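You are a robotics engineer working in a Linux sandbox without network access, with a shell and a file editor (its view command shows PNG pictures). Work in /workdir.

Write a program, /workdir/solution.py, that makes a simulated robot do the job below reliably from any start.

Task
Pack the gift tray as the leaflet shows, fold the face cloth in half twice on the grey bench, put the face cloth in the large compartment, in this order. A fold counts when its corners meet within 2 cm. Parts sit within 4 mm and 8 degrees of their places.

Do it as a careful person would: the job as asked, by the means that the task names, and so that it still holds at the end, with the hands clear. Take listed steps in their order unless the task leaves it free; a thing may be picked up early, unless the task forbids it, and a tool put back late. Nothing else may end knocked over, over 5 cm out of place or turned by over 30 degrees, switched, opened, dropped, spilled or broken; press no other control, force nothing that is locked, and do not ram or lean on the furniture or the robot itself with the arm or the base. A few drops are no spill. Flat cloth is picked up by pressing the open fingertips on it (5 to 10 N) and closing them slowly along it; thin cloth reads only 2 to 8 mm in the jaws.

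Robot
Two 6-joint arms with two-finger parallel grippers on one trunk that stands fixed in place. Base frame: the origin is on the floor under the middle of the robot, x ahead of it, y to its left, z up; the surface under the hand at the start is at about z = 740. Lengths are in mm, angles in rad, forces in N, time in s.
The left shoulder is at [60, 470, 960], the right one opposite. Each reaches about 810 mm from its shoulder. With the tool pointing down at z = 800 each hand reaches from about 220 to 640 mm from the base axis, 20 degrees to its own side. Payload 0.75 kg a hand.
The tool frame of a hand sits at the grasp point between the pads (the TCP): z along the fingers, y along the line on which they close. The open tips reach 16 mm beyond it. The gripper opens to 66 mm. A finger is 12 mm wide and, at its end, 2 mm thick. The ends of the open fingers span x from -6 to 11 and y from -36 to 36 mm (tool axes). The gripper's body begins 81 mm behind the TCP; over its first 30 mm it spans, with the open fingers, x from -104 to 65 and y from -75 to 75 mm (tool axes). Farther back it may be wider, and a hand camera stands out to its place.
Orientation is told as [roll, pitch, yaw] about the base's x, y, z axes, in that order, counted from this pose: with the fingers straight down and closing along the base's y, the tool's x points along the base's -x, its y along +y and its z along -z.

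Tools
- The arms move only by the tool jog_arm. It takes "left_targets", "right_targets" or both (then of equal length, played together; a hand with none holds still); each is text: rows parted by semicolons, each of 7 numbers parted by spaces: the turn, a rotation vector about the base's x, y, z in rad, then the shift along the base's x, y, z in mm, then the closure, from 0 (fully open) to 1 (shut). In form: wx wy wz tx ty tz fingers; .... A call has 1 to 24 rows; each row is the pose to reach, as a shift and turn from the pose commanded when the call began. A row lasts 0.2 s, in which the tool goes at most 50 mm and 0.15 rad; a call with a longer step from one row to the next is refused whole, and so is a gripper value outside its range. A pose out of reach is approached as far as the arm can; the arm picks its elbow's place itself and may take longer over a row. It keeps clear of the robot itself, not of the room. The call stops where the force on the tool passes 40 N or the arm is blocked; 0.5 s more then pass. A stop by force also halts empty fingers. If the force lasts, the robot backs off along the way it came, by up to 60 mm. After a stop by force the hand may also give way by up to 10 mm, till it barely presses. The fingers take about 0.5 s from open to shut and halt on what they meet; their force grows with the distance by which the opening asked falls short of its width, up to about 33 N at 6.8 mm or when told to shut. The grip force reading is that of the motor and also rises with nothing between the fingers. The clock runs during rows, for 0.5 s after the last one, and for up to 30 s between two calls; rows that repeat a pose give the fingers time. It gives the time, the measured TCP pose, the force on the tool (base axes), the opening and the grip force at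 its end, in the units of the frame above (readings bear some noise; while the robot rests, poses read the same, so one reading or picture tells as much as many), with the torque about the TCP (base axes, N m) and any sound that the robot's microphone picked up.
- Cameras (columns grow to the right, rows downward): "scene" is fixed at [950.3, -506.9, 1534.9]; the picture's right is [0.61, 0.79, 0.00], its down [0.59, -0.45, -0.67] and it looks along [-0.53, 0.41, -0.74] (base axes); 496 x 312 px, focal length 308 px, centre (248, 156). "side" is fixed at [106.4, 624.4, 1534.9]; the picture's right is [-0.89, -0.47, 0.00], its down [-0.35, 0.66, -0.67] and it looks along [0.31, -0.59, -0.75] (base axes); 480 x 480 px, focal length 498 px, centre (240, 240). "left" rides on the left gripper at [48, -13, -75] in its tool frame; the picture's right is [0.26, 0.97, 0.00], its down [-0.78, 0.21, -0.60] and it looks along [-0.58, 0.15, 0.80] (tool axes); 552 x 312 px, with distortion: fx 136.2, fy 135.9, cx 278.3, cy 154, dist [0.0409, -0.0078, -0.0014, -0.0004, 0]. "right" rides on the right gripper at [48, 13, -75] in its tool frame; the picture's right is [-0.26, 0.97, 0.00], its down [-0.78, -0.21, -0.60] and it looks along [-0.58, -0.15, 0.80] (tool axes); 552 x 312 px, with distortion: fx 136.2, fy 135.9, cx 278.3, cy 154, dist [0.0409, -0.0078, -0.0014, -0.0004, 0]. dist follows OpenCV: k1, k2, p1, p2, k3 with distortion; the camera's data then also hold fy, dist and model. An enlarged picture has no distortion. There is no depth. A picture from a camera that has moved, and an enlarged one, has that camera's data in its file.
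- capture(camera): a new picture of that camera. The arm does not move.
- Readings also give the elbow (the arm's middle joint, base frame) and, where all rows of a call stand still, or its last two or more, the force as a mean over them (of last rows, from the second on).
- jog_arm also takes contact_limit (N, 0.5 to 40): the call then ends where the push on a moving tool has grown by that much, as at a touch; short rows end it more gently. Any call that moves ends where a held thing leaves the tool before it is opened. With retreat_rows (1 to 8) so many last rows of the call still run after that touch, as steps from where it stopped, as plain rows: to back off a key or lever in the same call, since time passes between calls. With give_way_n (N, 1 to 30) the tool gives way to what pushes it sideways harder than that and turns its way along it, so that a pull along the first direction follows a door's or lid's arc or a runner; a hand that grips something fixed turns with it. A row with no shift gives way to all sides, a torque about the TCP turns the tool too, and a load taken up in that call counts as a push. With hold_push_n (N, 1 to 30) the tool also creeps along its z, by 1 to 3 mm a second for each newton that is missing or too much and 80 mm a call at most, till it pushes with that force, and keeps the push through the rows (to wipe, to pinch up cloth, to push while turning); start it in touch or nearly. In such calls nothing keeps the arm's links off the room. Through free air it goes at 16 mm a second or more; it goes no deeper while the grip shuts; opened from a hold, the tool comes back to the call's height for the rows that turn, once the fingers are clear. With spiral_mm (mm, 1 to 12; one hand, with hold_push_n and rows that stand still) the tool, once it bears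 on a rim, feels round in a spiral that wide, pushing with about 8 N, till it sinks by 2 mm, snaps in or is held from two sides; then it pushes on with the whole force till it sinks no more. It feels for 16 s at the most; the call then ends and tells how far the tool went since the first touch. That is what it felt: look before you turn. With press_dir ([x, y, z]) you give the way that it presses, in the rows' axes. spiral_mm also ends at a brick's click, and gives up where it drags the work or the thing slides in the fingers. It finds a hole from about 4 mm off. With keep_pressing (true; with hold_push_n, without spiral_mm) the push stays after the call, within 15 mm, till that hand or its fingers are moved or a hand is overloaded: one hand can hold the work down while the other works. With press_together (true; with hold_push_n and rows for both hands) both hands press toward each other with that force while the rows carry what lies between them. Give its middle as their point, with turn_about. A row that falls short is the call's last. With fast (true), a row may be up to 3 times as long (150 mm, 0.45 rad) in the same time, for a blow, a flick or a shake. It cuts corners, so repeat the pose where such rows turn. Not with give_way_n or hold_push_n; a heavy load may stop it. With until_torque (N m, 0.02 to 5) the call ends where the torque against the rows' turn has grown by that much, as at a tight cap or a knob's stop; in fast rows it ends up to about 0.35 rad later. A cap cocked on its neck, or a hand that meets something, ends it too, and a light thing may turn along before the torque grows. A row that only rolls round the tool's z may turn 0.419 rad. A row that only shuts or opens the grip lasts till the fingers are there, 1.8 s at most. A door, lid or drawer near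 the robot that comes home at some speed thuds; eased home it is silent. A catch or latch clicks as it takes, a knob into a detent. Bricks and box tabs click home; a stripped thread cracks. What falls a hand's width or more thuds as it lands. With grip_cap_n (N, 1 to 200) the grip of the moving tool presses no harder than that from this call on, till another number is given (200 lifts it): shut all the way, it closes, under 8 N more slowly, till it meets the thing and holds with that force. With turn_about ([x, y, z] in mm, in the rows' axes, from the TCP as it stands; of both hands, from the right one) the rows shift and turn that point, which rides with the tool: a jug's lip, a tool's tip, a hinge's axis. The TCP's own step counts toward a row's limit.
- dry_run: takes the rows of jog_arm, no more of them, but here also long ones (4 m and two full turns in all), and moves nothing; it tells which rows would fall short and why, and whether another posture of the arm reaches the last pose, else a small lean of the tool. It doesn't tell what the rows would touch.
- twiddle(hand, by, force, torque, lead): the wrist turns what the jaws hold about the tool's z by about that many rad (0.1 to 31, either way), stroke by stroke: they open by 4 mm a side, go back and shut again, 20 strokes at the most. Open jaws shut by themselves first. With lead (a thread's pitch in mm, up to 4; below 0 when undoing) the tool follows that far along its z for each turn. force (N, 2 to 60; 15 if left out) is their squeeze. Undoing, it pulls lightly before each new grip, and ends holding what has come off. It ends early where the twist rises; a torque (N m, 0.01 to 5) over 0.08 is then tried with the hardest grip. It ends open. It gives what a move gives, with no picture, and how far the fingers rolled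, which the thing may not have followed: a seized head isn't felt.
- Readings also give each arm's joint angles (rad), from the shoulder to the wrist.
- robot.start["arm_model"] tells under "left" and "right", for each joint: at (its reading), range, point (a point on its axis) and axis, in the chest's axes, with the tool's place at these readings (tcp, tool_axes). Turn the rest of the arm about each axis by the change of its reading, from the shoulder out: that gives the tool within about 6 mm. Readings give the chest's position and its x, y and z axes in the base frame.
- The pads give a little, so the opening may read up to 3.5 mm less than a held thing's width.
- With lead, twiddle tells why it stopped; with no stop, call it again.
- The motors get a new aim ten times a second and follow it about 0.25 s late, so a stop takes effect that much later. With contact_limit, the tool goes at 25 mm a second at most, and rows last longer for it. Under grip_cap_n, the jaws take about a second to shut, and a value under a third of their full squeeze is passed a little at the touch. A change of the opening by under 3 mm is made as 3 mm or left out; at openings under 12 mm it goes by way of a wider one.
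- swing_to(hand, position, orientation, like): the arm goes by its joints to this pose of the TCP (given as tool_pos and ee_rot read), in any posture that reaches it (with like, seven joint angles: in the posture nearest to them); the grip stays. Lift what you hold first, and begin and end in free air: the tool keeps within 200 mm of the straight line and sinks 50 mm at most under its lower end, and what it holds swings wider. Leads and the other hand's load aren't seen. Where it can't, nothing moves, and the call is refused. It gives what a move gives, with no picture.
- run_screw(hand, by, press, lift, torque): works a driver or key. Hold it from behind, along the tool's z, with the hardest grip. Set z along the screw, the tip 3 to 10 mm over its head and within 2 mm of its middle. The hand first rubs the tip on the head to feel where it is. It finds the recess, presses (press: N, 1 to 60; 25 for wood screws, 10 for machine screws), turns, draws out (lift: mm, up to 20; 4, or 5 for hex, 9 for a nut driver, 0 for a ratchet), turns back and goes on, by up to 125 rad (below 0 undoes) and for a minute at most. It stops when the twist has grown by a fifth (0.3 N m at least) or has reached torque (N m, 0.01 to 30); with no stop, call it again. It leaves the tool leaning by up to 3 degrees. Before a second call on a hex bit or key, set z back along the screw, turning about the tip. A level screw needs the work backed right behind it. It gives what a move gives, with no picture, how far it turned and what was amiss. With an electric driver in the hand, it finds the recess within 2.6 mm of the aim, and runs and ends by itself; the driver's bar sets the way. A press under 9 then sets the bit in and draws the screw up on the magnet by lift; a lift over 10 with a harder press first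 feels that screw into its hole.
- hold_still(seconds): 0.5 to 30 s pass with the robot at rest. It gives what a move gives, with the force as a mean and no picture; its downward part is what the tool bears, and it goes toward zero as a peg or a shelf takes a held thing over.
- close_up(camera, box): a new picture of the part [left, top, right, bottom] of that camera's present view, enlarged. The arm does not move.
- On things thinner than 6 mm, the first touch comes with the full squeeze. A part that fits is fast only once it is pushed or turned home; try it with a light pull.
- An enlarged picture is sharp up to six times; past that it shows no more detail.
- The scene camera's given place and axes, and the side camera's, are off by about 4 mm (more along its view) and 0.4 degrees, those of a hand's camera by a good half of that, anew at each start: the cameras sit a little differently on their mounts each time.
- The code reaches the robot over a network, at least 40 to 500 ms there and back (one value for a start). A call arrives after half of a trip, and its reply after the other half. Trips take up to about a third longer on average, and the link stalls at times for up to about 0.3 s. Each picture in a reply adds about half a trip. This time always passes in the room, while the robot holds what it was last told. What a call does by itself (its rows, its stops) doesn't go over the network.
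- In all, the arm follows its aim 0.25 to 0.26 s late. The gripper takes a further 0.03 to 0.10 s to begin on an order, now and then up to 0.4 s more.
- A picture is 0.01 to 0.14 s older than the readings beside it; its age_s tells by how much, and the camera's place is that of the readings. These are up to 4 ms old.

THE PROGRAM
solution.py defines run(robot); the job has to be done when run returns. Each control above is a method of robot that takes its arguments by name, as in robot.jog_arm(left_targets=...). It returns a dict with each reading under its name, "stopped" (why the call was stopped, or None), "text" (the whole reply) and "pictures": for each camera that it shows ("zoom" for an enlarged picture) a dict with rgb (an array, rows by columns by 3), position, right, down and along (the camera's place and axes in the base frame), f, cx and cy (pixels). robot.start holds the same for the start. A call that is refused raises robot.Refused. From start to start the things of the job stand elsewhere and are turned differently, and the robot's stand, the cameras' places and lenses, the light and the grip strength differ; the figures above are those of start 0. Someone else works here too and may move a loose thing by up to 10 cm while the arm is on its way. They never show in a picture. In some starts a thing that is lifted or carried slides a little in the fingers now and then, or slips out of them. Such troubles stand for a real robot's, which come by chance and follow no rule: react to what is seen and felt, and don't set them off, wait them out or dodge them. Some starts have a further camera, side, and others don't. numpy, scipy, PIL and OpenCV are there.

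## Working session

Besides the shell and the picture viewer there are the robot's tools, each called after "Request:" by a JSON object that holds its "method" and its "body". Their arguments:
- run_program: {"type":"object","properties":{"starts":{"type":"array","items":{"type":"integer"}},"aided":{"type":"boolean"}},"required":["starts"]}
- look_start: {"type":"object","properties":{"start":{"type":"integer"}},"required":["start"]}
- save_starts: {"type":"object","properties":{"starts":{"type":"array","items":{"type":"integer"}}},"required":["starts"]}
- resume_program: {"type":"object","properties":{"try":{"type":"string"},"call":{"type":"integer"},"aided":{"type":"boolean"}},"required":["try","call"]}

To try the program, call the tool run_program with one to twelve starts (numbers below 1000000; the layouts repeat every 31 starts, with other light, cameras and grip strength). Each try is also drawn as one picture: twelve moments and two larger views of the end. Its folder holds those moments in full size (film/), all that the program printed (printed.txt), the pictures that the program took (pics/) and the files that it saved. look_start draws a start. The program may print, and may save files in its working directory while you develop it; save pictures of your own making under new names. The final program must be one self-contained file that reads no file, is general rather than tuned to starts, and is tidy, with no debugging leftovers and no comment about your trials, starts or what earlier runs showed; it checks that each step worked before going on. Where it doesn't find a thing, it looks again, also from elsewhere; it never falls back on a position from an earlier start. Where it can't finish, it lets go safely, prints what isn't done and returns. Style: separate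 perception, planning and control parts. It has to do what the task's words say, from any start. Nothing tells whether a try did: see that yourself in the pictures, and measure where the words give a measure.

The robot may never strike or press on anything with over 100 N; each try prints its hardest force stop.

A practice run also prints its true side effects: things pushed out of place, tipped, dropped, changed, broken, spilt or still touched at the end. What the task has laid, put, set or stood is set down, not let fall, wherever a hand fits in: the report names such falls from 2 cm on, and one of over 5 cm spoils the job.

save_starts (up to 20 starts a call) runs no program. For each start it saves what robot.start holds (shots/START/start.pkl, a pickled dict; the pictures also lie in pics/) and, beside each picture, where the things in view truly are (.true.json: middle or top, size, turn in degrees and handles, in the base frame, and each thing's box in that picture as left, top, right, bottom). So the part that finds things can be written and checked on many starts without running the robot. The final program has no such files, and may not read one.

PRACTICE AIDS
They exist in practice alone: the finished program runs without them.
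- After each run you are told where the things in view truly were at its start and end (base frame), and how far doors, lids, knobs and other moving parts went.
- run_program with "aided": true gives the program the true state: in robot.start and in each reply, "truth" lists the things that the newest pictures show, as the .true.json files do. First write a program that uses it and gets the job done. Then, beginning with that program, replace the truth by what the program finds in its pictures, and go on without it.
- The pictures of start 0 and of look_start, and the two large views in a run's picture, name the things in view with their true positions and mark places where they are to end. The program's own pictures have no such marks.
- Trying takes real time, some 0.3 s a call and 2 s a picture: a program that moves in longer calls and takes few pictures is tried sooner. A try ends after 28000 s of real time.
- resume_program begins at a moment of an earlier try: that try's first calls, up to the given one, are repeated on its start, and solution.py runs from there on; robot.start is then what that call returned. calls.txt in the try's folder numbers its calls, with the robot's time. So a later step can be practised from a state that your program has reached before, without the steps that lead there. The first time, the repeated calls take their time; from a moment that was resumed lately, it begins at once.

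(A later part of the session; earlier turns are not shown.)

```bash
cd /workdir; cat src/f_packing*
```

```text
# ========================================================================= the job

class Cell:
    """The robot with its picture of the world, and the skills that both parts of the job use."""

    def __init__(self, robot):
        self.world = World(robot.start)
        self.eyes = Eyes(robot, self.world)
        self.motion = Motion(robot, self.world)
        self.left, self.right = (self.motion.hands[name] for name in HANDS)
        self.tray = Thing(TRAY)

    @property
    def front(self):
        """The least x at which the bench is known to bear."""
        return self.world.outline_points(self.tray)[:, 0].min() - 10

    @property
    def far(self):
        return self.world.outline_points(self.tray)[:, 0].max()

    def go(self, hand, path, **options):
        stopped = self.motion.follow({hand: path}, **options)
        if stopped and "left the tool" not in stopped:
            self.motion.follow({hand: [raised(hand.pose, 40)]})
        return not stopped

    def travel(self, hand, pose, gap=None):
        """Takes an empty hand to a pose, high enough to pass over everything."""
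        here = hand.pose
        path = [pose]
        if norm(pose[:2] - here[:2]) > 60 or abs(pose[3] - here[3]) > 0.5:
            path = [raised(end, max(0.0, TRAVEL_Z - end[2])) for end in (here, pose)] + path
        return self.go(hand, path, gaps={hand: hand.gap if gap is None else gap})

    def rest(self, *hands):
        for hand in hands:
            if norm(hand.pose[:3] - RESTING[hand.name][:3]) > 30 or norm(hand.pose[3:] - RESTING[hand.name][3:]) > 0.15:
                self.travel(hand, RESTING[hand.name])

    def calibrate_cameras(self):
        """Finds how each hand's camera sits on its mount from where the fingertips show."""
        for hand in (self.left, self.right):
            tips = apply(hand.tool, np.vstack(finger_pieces(hand.opening)))
            self.world.update(self.eyes.look(hand.name, tips), [Thing(FINGERS)], 4.5)

    def search(self, things, others=()):
        """Finds the things on the bench, looking from more places until all are clearly seen."""
        found = {thing.shape: [] for thing in things}
        taken = [self.world.place_of(other)[:2, 3] for other in others if other.base is not None]
        hands = (self.right, self.left) if TRAY in found else (self.left, self.right)
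        stations = [(hand, lookouts(hand.name)[k]) for ks in ((0, 1), (2, 3)) for hand in hands for k in ks]
        for number, (hand, pose) in enumerate([*stations[:4], (None, None), *stations[4:]]):
            if hand:
                self.rest(self.left if hand is self.right else self.right)
                self.travel(hand, pose, Hand.WIDEST)
            view = self.eyes.look(hand.name if hand else "scene")
            for shape, best in found.items():
                for sighting in sightings(view, self.world.camera(view), shape, *WORK_AREA):
                    if shape is TRAY or not (self.in_tray(sighting[1]) or any(norm(sighting[1] - p) < 40 for p in taken)):
                        best.append(sighting)
            chosen = choose_sightings(things, found)
            if number % 2 and all(thing in chosen and chosen[thing][0] > CLEAR_SCORE[thing.shape] for thing in things):
                break
        for thing, (_, place, yaw) in chosen.items():
            self.world.lay(thing, place, yaw, 30)
        missing = [thing.shape.name for thing in things if thing not in chosen]
        if missing:
            raise Trouble("not found: " + ", ".join(missing))

    def in_tray(self, place, margin=10):
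        local = apply(inverse(self.world.place_of(self.tray)), np.array([*place, BENCH]))
        return bool((abs(local[:2]) < TRAY.size[:2] / 2 + margin).all())

    def resight(self, hand, thing, radius, others=()):
        """Finds a thing anew near where it was, from where the hand is."""
        place = self.world.place_of(thing)[:3, 3]
        view = self.eyes.look(hand.name, place + ring(radius + thing.shape.size[0] / 2, 0))
        rivals = [self.world.place_of(other)[:2, 3] for other in [*others, *self.tray.contents]
                  if other.shape.colours == thing.shape.colours]
        found = sightings(view, self.world.camera(view), thing.shape, place[:2] - radius, place[:2] + radius)
        for score, spot, yaw in sorted(found, key=lambda s: norm(s[1] - place[:2]) / 400 - s[0]):
            if any(norm(spot - rival) < 30 for rival in rivals):
                continue
            if (thing is self.tray or not self.in_tray(spot)) and self.world.update_at(view, thing, spot, yaw):
                return True
            if (thing is not self.tray and self.in_tray(spot, thing.shape.size[0] / 2) and self.in_tray(place[:2], 120)
                    and self.world.update_at(view, thing, spot, yaw, level=False)):
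                return True
        return False

    def set_down(self, hand):
        """Lowers what a hand holds till it bears on something, and lets go."""
        self.motion.follow({hand: [raised(hand.pose, BENCH + 4 - hand.pose[2])]}, step=10, contact_limit=6)
        self.motion.set_jaws({hand: Hand.WIDEST}, rows=4)
        self.go(hand, [raised(hand.pose, 60)], step=20)

    def withdraw(self):
        """Sets down whatever the hands still hold, and takes them clear."""
        for hand in (self.right, self.left):
            if hand.gap == 0 and hand.opening > 1.2:
                self.set_down(hand)
            self.rest(hand)

    def look_at_tray(self, x=-40, z=210, yaw=0.0):
        """Measures the tray's place anew from above it. Tells whether it was seen."""
        tray = self.world.place_of(self.tray)
        place = apply(tray, np.array([x, 0, 0]))
        self.travel(self.right, turned_near(make_pose(place, BENCH + z, yaw_of(tray) + yaw), self.right.arm), Hand.WIDEST)
        return self.resight(self.right, self.tray, 110)

    def survey_tray(self):
        """Finds the tray, and learns the right arm's errors from two views of it."""
        for _ in range(3):
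            self.search([self.tray])
            if self.look_at_tray() and self.look_at_tray(-60, 130, np.pi / 2):
                return
        raise Trouble("the tray was not found")


CLEAR_SCORE = {TRAY: 0.6, DISH: 0.6, RACK: 0.8, SOAP: 0.72, LIGHT: 0.86}


def choose_sightings(things, found):
    """Gives each thing its best sighting, no two at one place."""
    chosen = {}
    ranked = sorted(((shape, sighting) for shape, group in found.items() for sighting in group),
                    key=lambda entry: CLEAR_SCORE[entry[0]] - entry[1][0])
    for shape, sighting in ranked:
        waiting = [thing for thing in things if thing.shape is shape and thing not in chosen]
        if waiting and all(norm(sighting[1] - other[1]) > 45 for other in chosen.values()):
            chosen[waiting[0]] = sighting
    return chosen


class Packer:
    """Puts the five parts in the tray."""

    def __init__(self, cell):
        self.cell, self.world, self.eyes, self.motion = cell, cell.world, cell.eyes, cell.motion
        self.parts = [Thing(shape) for shape in (DISH, RACK, SOAP, LIGHT, LIGHT)]
        self.packed = cell.tray.contents
        self.clutter = self.tall = np.zeros((0, 3))

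    def goal(self, part):
        """Where the leaflet has the part. Stacked parts share out the play of the one beneath them."""
        index = self.parts.index(part)
        y, z = ((0, TRAY_FLOOR), (0, 7.0), (0, 30.0), (-WELLS_Y, TRAY_FLOOR), (WELLS_Y, TRAY_FLOOR))[index]
        place = np.array([WELLS_X, y])
        if part.shape in (RACK, SOAP):
            place = (place + self.packed[self.parts[index - 1]][:2, 3]) / 2
        return self.world.place_of(self.cell.tray) @ level_frame(*place, z, np.pi / 2)

    def others(self, part):
        return [other for other in self.parts if other is not part and other not in self.packed]

    def run(self):
        """Packs the parts that are not in their places, until a look over the tray shows them all there."""
        for _ in range(3):
            waiting = [part for part in self.parts if part not in self.packed]
            if waiting:
                self.cell.search(waiting)
            for part in waiting:
                if not any(self.pack(part) for _ in range(7)):
                    raise Trouble("the %s is not in its place" % part.shape.name)
            if self.review():
                return
        raise Trouble("the parts do not stay in their places")

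    def review(self):
        """Looks whether the parts that show from above are still in their places."""
        self.cell.rest(self.cell.left)
        self.cell.look_at_tray(-75, 130, 0.0)
        for part in self.parts[2:]:
            del self.packed[part]
            if not (self.inspect(part) and self.in_place(part, 4.5)):
                print("REVIEW FAILED", part.shape.name)  #D
                self.recover(self.cell.right, part)
                self.cell.look_at_tray(-75, 130, 0.0)
        return len(self.packed) == len(self.parts)

    def pack(self, part):
        """One attempt to bring the part from where it is to its place."""
        cell = self.cell
        if not self.holds(cell.right, part):
            if not cell.in_tray(self.world.place_of(part)[:2, 3]):
                self.map_bench(part)
            costs = {hand: self.grasp(hand, part)[1] for hand in (cell.left, cell.right)}
            if costs[cell.right] > max(0.45, costs[cell.left]):
                cell.rest(cell.right)
                if not (self.take(cell.left, part) and self.relay(part)):
                    return self.recover(cell.left, part)
            cell.rest(cell.left)
            if not self.take(cell.right, part):
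                return self.recover(cell.right, part)
        if not self.insert(part):
            return not self.holds(cell.right, part) and self.recover(cell.right, part)
        return self.in_place(part) if self.inspect(part) else self.recover(cell.right, part)

    def recover(self, hand, part):
        """Looks for a part that is not where it was thought to be. Tells whether it happens to sit in its place."""
        print("LOST", part.shape.name, hand.pose, hand.opening)  #D
        cell, last = self.cell, self.world.place_of(part)
        if self.holds(hand, part):
            cell.set_down(hand)
        self.world.lay(part, last[:2, 3], yaw_of(last), 30)
        self.motion.set_jaws({hand: Hand.WIDEST})
        cell.go(hand, [raised(hand.pose, 40)])
        for turned in (0, np.pi / 2):
            cell.travel(hand, viewpoint(hand.arm, last[:2, 3], 180, hand.arm.bearing(last[:2, 3]) + turned))
            if cell.resight(hand, part, 130, self.others(part)):
                near = norm(self.world.place_of(part)[:2, 3] - self.goal(part)[:2, 3]) < 8
                return near and hand is cell.right and self.inspect(part) and self.in_place(part)
        cell.search([part], self.others(part))
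        return False

    def cramped(self, part):
        place = self.world.place_of(part)
        return self.cell.in_tray(place[:2, 3]) or tilt_of(place) > 0.08

    def grasp(self, hand, part):
        """The pose in which the hand takes the part, its strain and the gap to come with."""
        shape, place = part.shape, self.world.place_of(part)
        gap = min(shape.size[1] + (10 if self.cramped(part) else 18), Hand.WIDEST)
        if not self.cramped(part):
            return *grasp_pose(hand.arm, shape, place, self.cell.far, hand.pose), gap
        rims = [apply(spot, rim(*other.shape.size)) for other, spot in self.packed.items()]
        obstacles = apply(self.world.place_of(self.cell.tray), np.vstack([TRAY_WALLS, *rims]))
        return *cramped_grasp(hand.arm, shape, place, gap, obstacles), gap

    def map_bench(self, part):
        """Notes what lies between the arms, and what is too tall to carry things over."""
        self.cell.rest(self.cell.left, self.cell.right)
        views = [self.eyes.look(name) for name in HANDS]
        plan = Plan((WORK_AREA[0][0], -330), (640, 330), 6.0)
        cloth = plan.places[covered_bench(self.world, views, plan, ["purple"])]
        clutter = plan.places[covered_bench(self.world, views, plan, ["purple", "pink", "teal", "brown"])]
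        own = self.world.place_of(part)[:2, 3]
        clutter = np.vstack([clutter[norm(clutter - own) > norm(part.shape.size[:2]) / 2 + 8], cloth])
        self.clutter = np.c_[clutter, np.full(len(clutter), BENCH)]
        self.tall = np.c_[cloth, np.full(len(cloth), BENCH + 58)][::3]

    def line_up(self, hand, target, measure, within):
        """Brings the hand to a pose that each new picture tells more exactly, coming from above."""
        for attempt in range(7):
            pose = target()
            miss = pose - hand.pose
            print("  line", miss)  #D
            far_off = norm(miss[:2]) > 6.5 or not -5 < miss[2] < 3.5 or norm(miss[4:]) > 0.06
            if attempt and not far_off and max(norm(miss[:2]), 80 * abs(miss[3])) < within * (1 + attempt / 5):
                break
            if norm(miss[:2]) > 45:
                self.cell.travel(hand, raised(pose, 45))
            if far_off and not self.cell.go(hand, [raised(pose, 16), pose], step=12):
                return False
            self.motion.settle({hand: pose}, within * 0.8)
            if not measure():
                return False
        return True

    def take(self, hand, part):
        """Grips the part, having looked at it from high and from close above."""
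        shape, world, cell = part.shape, self.world, self.cell
        clearance = shape.size[2] - GRIP_HEIGHT[shape] + 14

        def grasp(above=0.0):
            pose, cost, _ = self.grasp(hand, part)
            if np.isinf(cost):
                raise Trouble("the %s is out of reach" % shape.name)
            return pose + np.r_[above * world.place_of(part)[:3, 2], 0, 0, 0]

        def measure():
            view = self.eyes.look(hand.name, world.outline_points(part))
            return world.update(view, [part], 6) or cell.resight(hand, part, 60, self.others(part))

        cell.travel(hand, drawn_back(grasp(), 115), Hand.WIDEST)
        if not ((self.cramped(part) and measure()) or cell.resight(hand, part, 110, self.others(part))):
            return False
        if not self.line_up(hand, lambda: grasp(clearance), measure, 1.6):
            return False
        pose, down = grasp(), -world.place_of(part)[:3, 2]
        self.motion.set_jaws({hand: self.grasp(hand, part)[2]})
        if self.motion.sink(hand, (pose - hand.pose)[:3] @ down, 2.5, down):
            return False
        print("  down", hand.name, shape.name, pose - hand.pose)  #D
        self.motion.settle({hand: pose}, 2.0, 1)
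        self.motion.set_jaws({hand: 0.0})
        print("  shut", pose - hand.pose, hand.opening)  #D
        self.note_held(hand, part)
        return self.holds(hand, part)

    def holds(self, hand, part):
        return part.holder == hand.name and abs(hand.opening - part.shape.size[1] + 1.5) < 5

    def note_held(self, hand, part):
        """Counts the part's place from the tool, whose jaws have centred it."""
        held = inverse(hand.tool) @ self.world.place_of(part)
        across = np.array([0.0, 1.0, 0.0])
        upright = unit(held[:3, 2] * [1, 0, 1])
        held = frame(held[:3, 3] * [1, 0, 1], np.array([np.cross(across, upright), across, upright]).T)
        self.world.put(part, held, [3.0, 0.8, 3.0, 0.02, 0.06, 0.015], hand.name)

    def let_go(self, hand, part):
        place = self.world.place_of(part)
        self.motion.set_jaws({hand: min(part.shape.size[1] + 14, Hand.WIDEST)}, rows=3)
        self.world.lay(part, place[:2, 3], yaw_of(place), 3.0)
        self.cell.go(hand, [raised(hand.pose, 30), drawn_back(raised(hand.pose, 30), 40)], step=20)

    def held(self, hand, part):
        return inverse(hand.tool) @ self.world.place_of(part)

    def check_hold(self, hand, part, over_tray=False):
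        """Measures how the part sits in the fingers, and where the hand is over the tray."""
        if not self.holds(hand, part):
            return False
        world, tray = self.world, self.cell.tray
        points = world.outline_points(part)
        if over_tray:
            points = np.vstack([points, points.mean(axis=0) + ring(85, -10)])
        view = self.eyes.look(hand.name, points)
        for doubt in (1.0, 5.0, 12.0):
            world.put(part, self.held(hand, part), [1.5 * doubt, 0.6, 1.2 * doubt, 0.015, 0.025 * doubt, 0.012], hand.name)
            if world.update(view, [part], 4 + doubt):
                break
        else:
            print("  hold not seen")  #D
            world.put(part, self.held(hand, part), [1.5, 0.6, 1.2, 0.015, 0.025, 0.012], hand.name)
        if over_tray and not world.update(view, [part, tray], 6, least=0.35):
            print("  tray not seen")  #D
            here = hand.pose
            self.cell.go(hand, [raised(here, 45)], step=15)
            found = self.cell.resight(hand, tray, 120)
            print("  resight", found)  #D
        return self.holds(hand, part)

    def carry(self, hand, part, end):
        """Lifts the part and carries it low to above the end pose."""
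        start = hand.pose
        lift = start[2] - self.world.place_of(part)[2, 3]
        tray = self.world.place_of(self.cell.tray)
        stack = [apply(tray @ place, other.shape.body) for other, place in self.packed.items() if other.shape is SOAP]
        path = carry_path(start, end, lift, np.vstack([self.tall, *stack]), part.shape.size[0] / 2 + 12, self.cell.front)
        return self.cell.go(hand, path, step=30)

    def relay(self, part):
        """Sets the part that the left hand holds down where the right hand can take it."""
        cell, hand = self.cell, self.cell.left
        if not (cell.go(hand, [raised(hand.pose, 20)], step=10) and self.check_hold(hand, part)):
            return False
        goal = relay_goal(hand.arm, cell.right.arm, part.shape, self.held(hand, part), self.clutter, cell.front)
        if not (self.carry(hand, part, placing_pose(hand.arm, self.held(hand, part), goal, (0, np.pi)))
                and self.check_hold(hand, part)):
            return False
        pose = placing_pose(hand.arm, self.held(hand, part), goal, (0, np.pi))
        if not cell.go(hand, [raised(pose, 14)], step=12) or self.motion.sink(hand, hand.pose[2] - pose[2], 3.5):
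            return False
        print("relay", goal[:3, 3], pose - hand.pose)  #D
        self.let_go(hand, part)
        return cell.resight(hand, part, 40, self.others(part))

    def insert(self, part):
        """Lowers the part that the right hand holds into its place."""
        cell, hand = self.cell, self.cell.right
        depth = SEAT_DEPTH[part.shape]

        def target(above=0.0):
            return raised(placing_pose(hand.arm, self.held(hand, part), self.goal(part), (0, np.pi)), above)

        def measure():
            return self.check_hold(hand, part, over_tray=True)

        if not (cell.go(hand, [raised(hand.pose, 20)], step=10) and self.check_hold(hand, part)
                and self.carry(hand, part, target()) and measure()):
            return False
        for attempt in range(3):
            if not self.line_up(hand, lambda: target(depth + 6), measure, 0.8):
                return False
            pose = target(RELEASE_HEIGHT[part.shape])
            self.motion.sink(hand, hand.pose[2] - pose[2], 2.5)
            self.world.jostled(cell.tray)
            print("  in", pose - hand.pose)  #D
            if hand.pose[2] - pose[2] < 3.0:
                break
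            if attempt == 2:
                self.motion.set_jaws({hand: 0.0}, rows=4, hold_push_n=8, spiral_mm=5)
                print("  spiral", pose - hand.pose)  #D
            elif not (cell.go(hand, [target(depth + 20)], step=12) and measure()):
                return False
        self.motion.settle({hand: pose}, 1.2, 1)
        print("  end", pose - hand.pose)  #D
        self.let_go(hand, part)
        return True

    def inspect(self, part):
        """Measures a part that should be in its place. Tells whether it is seen there or thereabouts."""
        view = self.eyes.look("right", self.goal(part)[:3, 3] + ring(90, 0))
        for doubt in (1.0, 3.0):
            self.world.put(part, self.goal(part), doubt * np.array([3, 3, 2, 0.04, 0.04, 0.06]),
                           sunk=SEAT_DEPTH[part.shape])
            if self.world.update(view, [part, self.cell.tray], 4 * doubt, least=0.35):
                return True
        return False

    def in_place(self, part, within=3.0):
        """Whether the part sits level in its place; if so, it counts as packed."""
        place = self.world.place_of(part)
        off = inverse(self.goal(part)) @ place
        highest = apply(off, part.shape.body * [1, 1, 0])[:, 2].max()
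        print("seated", off[:3, 3], np.degrees(turn_vector(off[:3, :3])), highest)  #D
        if norm(off[:2, 3]) > within or highest > (4.5 if part.shape is DISH else 6.0):
            return False
        if part.shape is not LIGHT and abs(yaw_of(off)) > 0.1:
            return False
        self.packed[part] = inverse(self.world.place_of(self.cell.tray)) @ place
        return True
```

```bash
cd /workdir; cat src/b_models* src/c_perception.py
```

```text
# ================================================================= the things' shapes

def block(x, y, z):
    """Corners of the box with these three ranges."""
    return np.array(list(itertools.product(x, y, z)), float)


def ring(radius, z, centre=(0.0, 0.0), count=32):
    return np.array([[*(centre + radius * heading(a)), z] for a in np.arange(count) * 2 * np.pi / count])


def rounded_block(length, width, height, corner, foot, brim):
    """Points of a box on z = 0 whose upright, lower and upper edges are rounded with these radii."""
    centres = itertools.product((corner - length / 2, length / 2 - corner), (corner - width / 2, width / 2 - corner))
    levels = [(z, radius * inset) for rise, inset in ((0, 1), (0.3, 0.3), (1, 0))
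              for z, radius in ((rise * foot, foot), (height - rise * brim, brim))]
    points = np.vstack([ring(corner - inset, z, centre, 16) for centre in centres for z, inset in levels])
    return points[ConvexHull(points).vertices]


def rim(length, width, z, centre=(0.0, 0.0)):
    """Points every few mm round a level rectangle."""
    xs, ys = (middle + np.linspace(-size / 2, size / 2, int(size / 3)) for middle, size in zip(centre, (length, width)))
    return np.vstack([block(xs, ys[[0, -1]], [z]), block(xs[[0, -1]], ys, [z])])


class Shape:
    """Convex pieces, and the mix of log red, green and blue that is higher inside them than around them.

    Steps of that mix outside its span come from shading or from other things.
    """

    def __init__(self, name, size, pieces, contrast, colours=(), hollows=(), span=(-9, 9)):
        self.name, self.size, self.pieces = name, np.array(size, float), pieces
        self.contrast, self.span, self.colours, self.hollows = np.array(contrast), span, colours, hollows

    @property
    def body(self):
        """Points whose hull is what the shape hides."""
        points = np.vstack(self.pieces)
        return np.vstack([points, points * [1, 1, 0]]) if self is LIGHT else points


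def finger_pieces(gap):
    """The ends of both fingers, in the tool's frame."""
    finger = np.array([[-1.6, 0.2, 16], [8.2, 0.2, 16], [-1.6, 2.2, 16], [8.2, 2.2, 16],
                       [-13, 3.3, -16], [14.4, 3.3, -16], [-13, 17.2, -16], [14.4, 17.2, -16]])
    return [(finger + [0, gap / 2, 0]) * [1, side, 1] for side in (1, -1)]


INSERT_TOP, TRAY_FLOOR, WELLS_X, WELLS_Y = 11.4, 4.0, -93.2, 79.5
LARGE_COMPARTMENT, COMPARTMENT_SIZE = np.array([50.0, 0.0, TRAY_FLOOR]), np.array([182.0, 212.0])
INSERT_WINDOW = [block((-141.5, -44.5), (-107, 107), [z]) for z in (INSERT_TOP, 28)]
TRAY_WALLS = np.vstack([rim(287, 217, 28), rim(100, 217, 28, (WELLS_X, 0))])
TRAY = Shape("gift tray", (290, 220, 28), [block((-145, 145), (-108.6, 108.6), (0, 28))], (0.4, 0, -1),
             ["brown", "teal", "pink"],
             [block((WELLS_X - 30.4, WELLS_X + 30.4), (-52.2, 52.2), [INSERT_TOP]),
              ring(20, INSERT_TOP, (WELLS_X, WELLS_Y)), ring(20, INSERT_TOP, (WELLS_X, -WELLS_Y))])
DISH = Shape("soap dish", (102, 58, 18), [rounded_block(102, 58, 18, 8.5, 5, 2)], (-1, 1, 0), ["teal"], span=(-0.02, 0.18))
RACK = Shape("slatted rack", (88, 48, 23),
             [block((-44, 44), (16 * side, 24 * side), (0, 16.5)) for side in (1, -1)]
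             + [block((x - 4.8, x + 4.8), (-24, 24), (16.5, 23)) for x in np.linspace(-39.2, 39.2, 5)],
             (1, 0, -1), ["brown"])
SOAP = Shape("guest soap", (66, 44, 22), [rounded_block(66, 44, 22, 3.5, 3, 3)], (1.2, -0.7, 0.5), ["pink"])
LIGHT = Shape("tea light", (38, 38, 24), [ring(18.9, 24)], (1, -1, 0), ["pink"])
FINGERS = Shape("fingers", (0, 0, 0), [], (-0.3, -0.3, -0.3))


# ====================================================================== perception

class View:
    """An undistorted picture with its camera's data."""

    def __init__(self, camera, picture, joints=None, opening=None):
        self.camera, self.joints, self.opening = camera, joints, opening
        self.read_frame = camera_frame(picture)
        self.focal, self.centre = picture["f"], np.array([picture["cx"], picture["cy"]]) - 0.5
        self.rgb = cv2.GaussianBlur(picture["rgb"].astype(np.float32), (0, 0), 0.7)
        self.log = np.log(self.rgb + 12)
        tint = np.ptp(self.log, axis=2)
        level = self.log.mean(axis=2)
        self.white = np.median(self.log[(tint < max(0.16, np.percentile(tint, 3))) & (level > 4.3)]
                               if ((tint < 0.16) & (level > 4.3)).mean() > 0.03 else np.full((1, 3), 5.0), axis=0)
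        dark = (level < min(self.white.mean() - 0.62, 4.35)) & (tint < 0.2)
        self.robot = cv2.dilate(cv2.morphologyEx(dark.astype(np.uint8), cv2.MORPH_OPEN, np.ones((5, 5))),
                                np.ones((5, 5)))

    def pixels(self, points):
        """Where points in the camera's axes show."""
        return self.centre + self.focal * points[..., :2] / np.maximum(points[..., 2:], 1.0)

    def sample(self, image, pixels):
        """The image at these pixels; NaN outside it."""
        maps = pixels.astype(np.float32)
        return cv2.remap(image.astype(np.float32), maps[..., 0], maps[..., 1], cv2.INTER_LINEAR,
                         borderMode=cv2.BORDER_CONSTANT, borderValue=(np.nan,) * 4)

    def coloured(self, colours):
        """Mask of the pixels of some colour classes."""
        log = cv2.GaussianBlur(self.log, (0, 0), 0.7) - self.white
        red, blue, level = log[..., 0] - log[..., 1], log[..., 2] - log[..., 1], log.mean(axis=2)
        masks = {"teal": (red < -0.13) & (blue > -0.2) & (blue < 0.1),
                 "brown": (red - blue > 0.24) & (red > 0.06) & (blue < -0.11) & (blue < -0.6 * red),
                 "pink": (red > 0.11) & (blue > -0.4 * red - 0.05) & (blue < 0.55 * red),
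                 "purple": (blue > 0.14) & (red > 0.06) & (blue > 0.9 * red)}
        return np.any([masks[colour] for colour in colours], axis=0) & (level > -1.45)


def camera_frame(picture):
    return frame(picture["position"], nearest_turn(np.array([picture[k] for k in ("right", "down", "along")]).T))


class Plan:
    """A map of the bench as seen from above."""

    def __init__(self, low, high, cell):
        self.low, self.cell = np.array(low, float), cell
        self.places = np.stack(np.meshgrid(*(np.arange(a, b, cell) for a, b in zip(low, high))), axis=-1)

    def drawn(self, view, camera, image, z):
        """The image laid on the level z; NaN where the view does not reach."""
        points = np.concatenate([self.places, np.full(self.places.shape[:2] + (1,), z)], axis=-1)
        return view.sample(image, view.pixels(apply(inverse(camera), points)).clip(-9, 9999))

    def disc(self, diameter):
        return cv2.getStructuringElement(cv2.MORPH_ELLIPSE, (int(diameter / self.cell) | 1,) * 2)

    def outlines(self, mask):
        """The outlines of the mask's patches, the largest first."""
        found = cv2.findContours(mask.astype(np.uint8), cv2.RETR_EXTERNAL, cv2.CHAIN_APPROX_NONE)[0]
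        return [self.low + self.cell * c[:, 0] for c in sorted(found, key=cv2.contourArea, reverse=True)]


def stencils(shape, yaw, cell):
    """Pairs of masks: where the shape's colour should show from above, and where it should not."""
    border = 20 if shape is TRAY else 11
    half = int((norm(shape.size[:2]) / 2 + border) / cell) + 1
    grid = np.stack(np.meshgrid(*[np.arange(-half, half + 1) * cell] * 2), axis=-1)
    x, y = grid @ heading(yaw), grid @ heading(yaw + np.pi / 2)
    beyond = norm(grid) - 19 if shape is LIGHT else np.maximum(abs(x) - shape.size[0] / 2, abs(y) - shape.size[1] / 2)
    inside, outside = beyond < -1, (beyond > 3) & (beyond < border)
    if shape is not TRAY:
        return [(inside, outside)]
    insert = (abs(x - WELLS_X) < 46) & (abs(y) < 104)
    cut_out = (abs(x - WELLS_X) < 27) & (abs(y) < 49)
    return [(inside & ~insert, outside), (cut_out, insert & (abs(x - WELLS_X) > 30))]


def sightings(view, camera, shape, low, high, count=3):
    """Places in an area that look like the shape, as (score, place, yaw), the likeliest first."""
    margin = shape.size[0] / 2 + 25
    plan = Plan(np.asarray(low) - margin, np.asarray(high) + margin, 5.0 if shape is TRAY else 2.5)
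    z = BENCH + shape.size[2] * (1.0 if shape is LIGHT else 0.5)
    seen = (plan.drawn(view, camera, view.robot, z) < 0.5).astype(np.float32)
    mask = (plan.drawn(view, camera, view.coloured(shape.colours), z) > 0.5).astype(np.float32)
    if shape is not TRAY:
        mask = cv2.morphologyEx(mask, cv2.MORPH_CLOSE, plan.disc(17))

    def share(stencil):
        kernel = (stencil / stencil.sum()).astype(np.float32)
        visible, coloured = (cv2.filter2D(image, -1, kernel, borderType=cv2.BORDER_CONSTANT)
                             for image in (seen, mask * seen))
        return (coloured + 0.15 * (1 - visible)) / (visible + 0.3 * (1 - visible))

    yaws = [0.0] if shape is LIGHT else np.radians(np.arange(0, 360 if shape is TRAY else 180, 7.5))
    scores = [np.mean([share(inside) - share(outside) for inside, outside in stencils(shape, yaw, plan.cell)], axis=0)
              for yaw in yaws]
    best, which = np.max(scores, axis=0), np.argmax(scores, axis=0)
    best[~((plan.places >= low) & (plan.places <= high)).all(axis=2)] = 0
    result = []
    while len(result) < count and best.max() > 0.42:
        peak = np.unravel_index(best.argmax(), best.shape)
        result.append((best[peak], plan.places[peak], yaws[which[peak]]))
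        best[norm(plan.places - plan.places[peak]) < 0.45 * (shape.size[0] + shape.size[1])] = 0
    return result


def covered_bench(world, views, plan, colours):
    """Mask of the cells that show one of the colours in some view and bare bench in none."""
    result = np.zeros(plan.places.shape[:2], bool)
    for z in (BENCH + 3, BENCH + 22):
        taken, bare = np.zeros_like(result), np.zeros_like(result)
        for view in views:
            camera = world.camera(view)
            shown = plan.drawn(view, camera, view.coloured(colours), z)
            taken |= shown > 0.5
            bare |= (shown < 0.5) & (plan.drawn(view, camera, view.robot, z) < 0.5)
        result |= taken & ~bare
    return cv2.morphologyEx(result.astype(np.uint8), cv2.MORPH_OPEN, plan.disc(12)) > 0


def flat_outline(piece, to_camera):
    """The piece's corners that make its outline, in order, and where they lie in the picture plane."""
    points = apply(to_camera, piece)
    flat = points[:, :2] / np.maximum(points[:, 2:], 1.0)
    order = cv2.convexHull((flat * 1000).astype(np.float32), returnPoints=False)[:, 0]
    return piece[order], flat[order]


def covered(flat_points, outline, margin=0.0):
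    """Which points of the picture plane lie within a convex outline."""
    sides = unit(np.roll(outline, -1, axis=0) - outline)
    return (cross(sides, flat_points[:, None] - outline) > -margin).all(axis=1)


def rim_points(piece, to_camera, spacing):
    """Points along the piece's outline, with their places and outward normals in the picture plane."""
    corners, flat = flat_outline(piece, to_camera)
    following = np.roll(corners, -1, axis=0)
    lengths = np.maximum(norm(following - corners), 1e-6)
    ends = np.cumsum(lengths)
    along = np.arange(spacing / 2, ends[-1], spacing)
    side = np.searchsorted(ends, along)
    points = following[side] + (corners - following)[side] * ((ends[side] - along) / lengths[side])[:, None]
    tangents = unit(np.roll(flat, -1, axis=0) - flat)[side]
    seen = apply(to_camera, points)
    ahead = seen[:, 2] > 15
    return points[ahead], seen[ahead, :2] / seen[ahead, 2:], (tangents[:, ::-1] * [1, -1])[ahead]


def visible_rims(view, thing, to_camera, screens):
    """Points of the thing's outline that nothing hides, with their outward normals in the picture."""
    shape = thing.shape
    pieces = finger_pieces(view.opening) if shape is FINGERS else shape.pieces
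    outlines = [flat_outline(piece, to_camera)[1] for piece in pieces]
    pixel = 1 / view.focal
    groups = []
    for k, piece in enumerate(pieces):
        points, flat, normals = rim_points(piece, to_camera, 1.2 if shape is FINGERS else shape.size[1] / 30)
        free = points[:, 2] > (-12 if shape is FINGERS else thing.sunk - 0.1)
        for other in outlines[:k] + outlines[k + 1:]:
            free &= ~covered(flat + 3 * pixel * normals, other, 1.5 * pixel)
        groups.append((points[free], flat[free], normals[free]))
    if shape is TRAY:
        floor, brim = INSERT_WINDOW
        for piece, window, sign in [(floor, brim, -1), (brim, floor, -1)] + [(cut, brim, 1) for cut in shape.hollows]:
            points, flat, normals = rim_points(piece, to_camera, 3.0 if sign > 0 else 5.0)
            free = covered(flat, flat_outline(window, to_camera)[1], -3 * pixel)
            groups.append((points[free], flat[free], sign * normals[free]))
    points, flat, normals = (np.concatenate(column) for column in zip(*groups))
    pixels = view.centre + view.focal * flat
    free = ((pixels > 6) & (pixels < np.array(view.robot.shape[::-1]) - 7)).all(axis=1)
    for screen in screens:
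        free &= ~covered(flat, screen, 4 * pixel)
    if shape is not FINGERS:
        free[free] = view.robot[tuple(pixels[free].round().astype(int).T[::-1])] == 0
    return points[free], pixels[free], normals[free]


def find_edges(view, shape, pixels, normals, reach):
    """How far along each normal the shape's edge lies, in pixels; NaN where none shows within reach."""
    offsets = np.arange(-np.ceil(reach.max()) - 5, np.ceil(reach.max()) + 5.1, 0.5)
    lines = pixels[:, None] + offsets[:, None] * normals[:, None]
    profile = view.sample(((view.log - view.white) @ shape.contrast).clip(*shape.span), lines)
    if shape is not FINGERS:
        profile[~(view.sample(view.robot, lines) < 0.5)] = np.nan
    smooth = ndimage.uniform_filter1d(np.nan_to_num(profile), 4, axis=1) + 0 * profile
    steps = np.nan_to_num(smooth[:, 6:-14] + smooth[:, 7:-13] - smooth[:, 14:-6] - smooth[:, 15:-5]) / 2
    middles = offsets[10:-10]
    steps[abs(middles) > reach[:, None] + 0.5] = 0
    best = np.argmax(steps * np.exp(-0.5 * (middles / reach[:, None]) ** 2), axis=1)
    rows = np.arange(len(pixels))
    colours = np.nan_to_num(view.sample(view.rgb, lines))[rows[:, None], best[:, None] + np.arange(4, 17)]
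    across = colours[:, :2].mean(axis=1) - colours[:, -2:].mean(axis=1)
    slopes = np.einsum("nkc,nc->nk", -np.diff(colours, axis=1), across)
    slopes = np.maximum(slopes - 0.3 * slopes.max(axis=1, keepdims=True), 0) + 1e-9
    fine = slopes @ np.arange(-2.75, 3, 0.5) / slopes.sum(axis=1)
    return np.where(steps[rows, best] > 0.07, middles[best] + fine, np.nan)


class Belief:
    """A Gaussian over named blocks of small corrections."""

    def __init__(self):
        self.blocks, self.mean, self.spread = {}, np.zeros(0), np.zeros((0, 0))

    def fade(self, name, keep, deviations):
        """Keeps a share of what is known of a block and adds fresh doubt."""
        if name not in self.blocks:
            self.blocks[name] = len(self.mean) + np.arange(len(deviations))
            self.mean = np.pad(self.mean, (0, len(deviations)))
            self.spread = np.pad(self.spread, (0, len(deviations)))
        index = self.blocks[name]
        self.mean[index] *= keep
        self.spread[index] *= keep
        self.spread[:, index] *= keep
        self.spread[index, index] += np.square(deviations)


class Thing:
    """A thing's place: in the base frame, or in the tool's frame of the hand that holds it.

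    sunk is how deep it sits in something else; contents gives the places, in its frame, of the things in it.
    """

    def __init__(self, shape):
        self.shape, self.base, self.holder = shape, None, None
        self.sunk, self.contents = 0.0, {}


class World:
    """What is known of the arms' errors and the things' places, and its upkeep from pictures."""

    JOINT_ERROR = np.radians([1.2, 1.0, 1.2, 3.0, 2.0, 2.0])
    JOINT_PLAY = np.radians([0.08, 0.08, 0.1, 0.2, 0.2, 0.2])
    MOUNT_ERROR = [2.5, 2.5, 2.5, 0.003, 0.003, 0.003]

    def __init__(self, start):
        self.arms = {hand: Arm(start["arm_model"][hand], np.array(start["chest position"])) for hand in HANDS}
        self.joints = {hand: np.array(start[hand + "_joint angles"])[Arm.JOINTS] for hand in HANDS}
        self.openings = {hand: start[hand + "_opening"] for hand in HANDS}
        self.mounts = {hand: inverse(self.arms[hand].tool_at(self.joints[hand]))
                       @ camera_frame(start["pictures"][hand]) for hand in HANDS}
        self.belief = Belief()
        self.belief.fade("scene", 0, [4, 4, 6, 0.007, 0.007, 0.007])
        for hand in HANDS:
            self.belief.fade((hand, "joints"), 0, self.JOINT_ERROR)
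            self.belief.fade((hand, "play"), 0, self.JOINT_PLAY)
            self.belief.fade((hand, "mount"), 0, self.MOUNT_ERROR)

    def part(self, name, mean=None):
        return (self.belief.mean if mean is None else mean)[self.belief.blocks[name]]

    def joint_offsets(self, hand, mean=None):
        return self.part((hand, "joints"), mean) + self.part((hand, "play"), mean)

    def arm_moved(self, hand, joints):
        """Takes a new reading; joints that have moved may sit differently in their play."""
        moved = norm(joints - self.joints[hand])
        keep = np.exp(-moved / 0.25)
        self.belief.fade((hand, "play"), keep, self.JOINT_PLAY * np.sqrt(1 - keep ** 2))
        self.belief.fade((hand, "joints"), 1, np.full(6, 0.0012 * np.sqrt(moved)))
        self.joints[hand] = joints

    def tool(self, hand):
        return self.arms[hand].tool_at(self.joints[hand] + self.joint_offsets(hand))

    def camera(self, view, mean=None):
        if view.camera not in HANDS:
            return view.read_frame @ nudge(self.part(view.camera, mean))
        arm = self.arms[view.camera]
        error = arm.tool_at(view.joints + self.joint_offsets(view.camera, mean)) @ inverse(arm.tool_at(view.joints))
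        return error @ view.read_frame @ nudge(self.part((view.camera, "mount"), mean))

    def place_of(self, thing):
        own = thing.base @ nudge(self.part(thing))
        return self.tool(thing.holder) @ own if thing.holder else own

    def put(self, thing, base, deviations, holder=None, sunk=0.0):
        thing.base, thing.holder, thing.sunk = base, holder, sunk
        self.belief.fade(thing, 0, deviations)

    def lay(self, thing, place, yaw, doubt, z=BENCH):
        """Notes that the thing lies level at about this place."""
        self.put(thing, level_frame(*place, z, yaw), [doubt, doubt, 0.2, 0.002, 0.002, min(doubt / 60, 0.3)])

    def jostled(self, thing):
        """Notes that the thing may have been pushed a little."""
        self.belief.fade(thing, 1, [2.5, 2.5, 0, 0, 0, 0.012])

    def to_camera(self, view, things, mean):
        """Each thing's frame in the camera's axes."""
        from_base = inverse(self.camera(view, mean))
        result = []
        for thing in things:
            own = np.eye(4) if thing.shape is FINGERS else thing.base @ nudge(self.part(thing, mean))
            if thing.holder or thing.shape is FINGERS:
                result.append(inverse(self.mounts[view.camera] @ nudge(self.part((view.camera, "mount"), mean))) @ own)
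            else:
                result.append(from_base @ own)
        return result

    def fit(self, view, things, reaches, guess=None):
        """Fits the things' outlines, given from front to back, to the picture's edges.

        Returns the new mean and spread and, for each thing, the share of its outline that was found.
        """
        names = [(view.camera, kind) for kind in ("joints", "play", "mount")] if view.camera in HANDS else [view.camera]
        index = np.concatenate([self.belief.blocks[name] for name in names + things if name in self.belief.blocks])
        prior = np.linalg.inv(self.belief.spread)
        mean = self.belief.mean.copy() if guess is None else guess
        for reach in reaches:
            edges = self.edges(view, things, mean, reach)
            found = np.concatenate([~np.isnan(edge[3]) for edge in edges])
            doubt, wide = (np.concatenate([edge[k] for edge in edges]) for k in (4, 5))
            misses = self.misses(view, things, edges, mean)
            slopes = np.zeros((len(misses), len(mean)))
            for k in index:
                slopes[:, k] = (self.misses(view, things, edges, mean + 1e-5 * np.eye(len(mean))[k]) - misses) / 1e-5
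            step = np.zeros(len(mean))
            for scale in np.maximum([wide, wide / 2, wide / 3, wide / 4], 0.7):
                weights = found / (1 + ((misses + slopes @ step) / scale) ** 2) ** 2 / doubt ** 2
                information = prior + slopes.T * weights @ slopes
                step = np.linalg.solve(information, prior @ (self.belief.mean - mean) - slopes.T @ (weights * misses))
            mean = mean + step
        close = np.split(found & (abs(misses + slopes @ step) < 1.5), np.cumsum([len(e[0]) for e in edges])[:-1])
        return mean, np.linalg.inv(information), [part.sum() / max(len(part), 25) for part in close]

    def edges(self, view, things, mean, reach):
        result, screens = [], []
        if view.camera in HANDS and things[0].shape is not FINGERS:
            to_camera = self.to_camera(view, [Thing(FINGERS)], mean)[0]
            screens = [flat_outline(piece, to_camera)[1] for piece in finger_pieces(view.opening)]
        for thing, to_camera in zip(things, self.to_camera(view, things, mean)):
            screens += [flat_outline(other.shape.body, to_camera @ place)[1] for other, place in thing.contents.items()]
            points, pixels, normals = visible_rims(view, thing, to_camera, screens)
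            scale = view.focal / apply(to_camera, points)[:, 2]
            wide = np.clip(reach * scale, 2.5, 45)
            offsets = find_edges(view, thing.shape, pixels, normals, wide) if len(points) else np.zeros(0)
            doubt = np.hypot(0.35, 0.2 * scale) * np.sqrt(1 + len(points) / 12)
            result.append((points, pixels, normals, offsets, doubt, wide))
            if thing.shape is not FINGERS:
                screens.append(flat_outline(thing.shape.body, to_camera)[1])
        return result

    def misses(self, view, things, edges, mean):
        return np.concatenate([((view.pixels(apply(to_camera, points)) - pixels) * normals).sum(axis=1)
                               - np.nan_to_num(offsets) for to_camera, (points, pixels, normals, offsets, *_)
                               in zip(self.to_camera(view, things, mean), edges)])

    def update(self, view, things, reach, guess=None, least=0.5):
        """Takes the fit in if every thing was found within reach and the result is believable."""
        reaches = [reach, *np.geomspace(reach, 1.0, int(2 * np.log(reach)) + 2), 0.5]
        mean, spread, shares = self.fit(view, things, reaches, guess)
        change = mean - self.belief.mean
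        if min(shares) < least or change @ np.linalg.solve(self.belief.spread, change) > 60:
            return False
        self.belief.mean, self.belief.spread = mean, (spread + spread.T) / 2
        return True

    def update_at(self, view, thing, place, yaw, level=True):
        """Updates with a thing that was sighted, moved or not: level on the bench, or else lying on something."""
        before = (thing.base, self.belief.mean.copy(), self.belief.spread.copy())
        period = 2 * np.pi if thing.shape is TRAY else np.pi
        turned = 0.0 if thing.shape is LIGHT else wrap(yaw - yaw_of(thing.base), period)
        guess = self.belief.mean.copy()
        guess[self.belief.blocks[thing]] = [*apply(inverse(thing.base), np.array([*place, BENCH]))[:2], 0, 0, 0, turned]
        if level and abs(thing.base[2, 3] - BENCH) < 1 and self.update(view, [thing], 8, guess):
            return True
        if level:
            self.lay(thing, place, yaw, 20)
        else:
            eye, spot = self.camera(view)[:3, 3], np.array([*place, BENCH + thing.shape.size[2] / 2])
            spot += (eye - spot) * 12 / (eye[2] - spot[2])
            self.put(thing, level_frame(*spot[:2], BENCH + 12, yaw), [12, 12, 9, 0.2, 0.2, 0.25])
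        if self.update(view, [thing], 8):
            return True
        thing.base, self.belief.mean, self.belief.spread = before
        return False

    def outline_points(self, thing):
        half = thing.shape.size / 2
        return apply(self.place_of(thing), block((-half[0], half[0]), (-half[1], half[1]), (0, 2 * half[2])))


class Eyes:
    """Takes pictures."""

    def __init__(self, robot, world):
        self.robot, self.world = robot, world

    def look(self, camera, points=None, margin=12):
        """A picture of the camera's whole view, or of the part in which the points show."""
        first = self.robot.start["pictures"][camera]
        size = np.array(first["rgb"].shape[1::-1], float)
        low, high = np.zeros(2), size
        if points is not None:
            place = self.world.tool(camera) @ self.world.mounts[camera] if camera in HANDS else camera_frame(first)
            seen = apply(inverse(place), points)
            pixels = [first["cx"], first["cy"]] + first["f"] * seen[:, :2] / np.maximum(seen[:, 2:], 10)
            low, high = (pixels.min(axis=0) - margin).clip(0, size), (pixels.max(axis=0) + margin).clip(0, size)
            half = size / 2 * np.clip(max((high - low) / size), 0.3, 1.0)
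            middle = ((low + high) / 2).clip(half, size - half)
            low, high = middle - half, middle + half
        reply = self.robot.close_up(camera=camera, box=[round(float(value), 1) for value in (*low, *high)])
        return View(camera, reply["pictures"]["zoom"], self.world.joints.get(camera), self.world.openings.get(camera))
```

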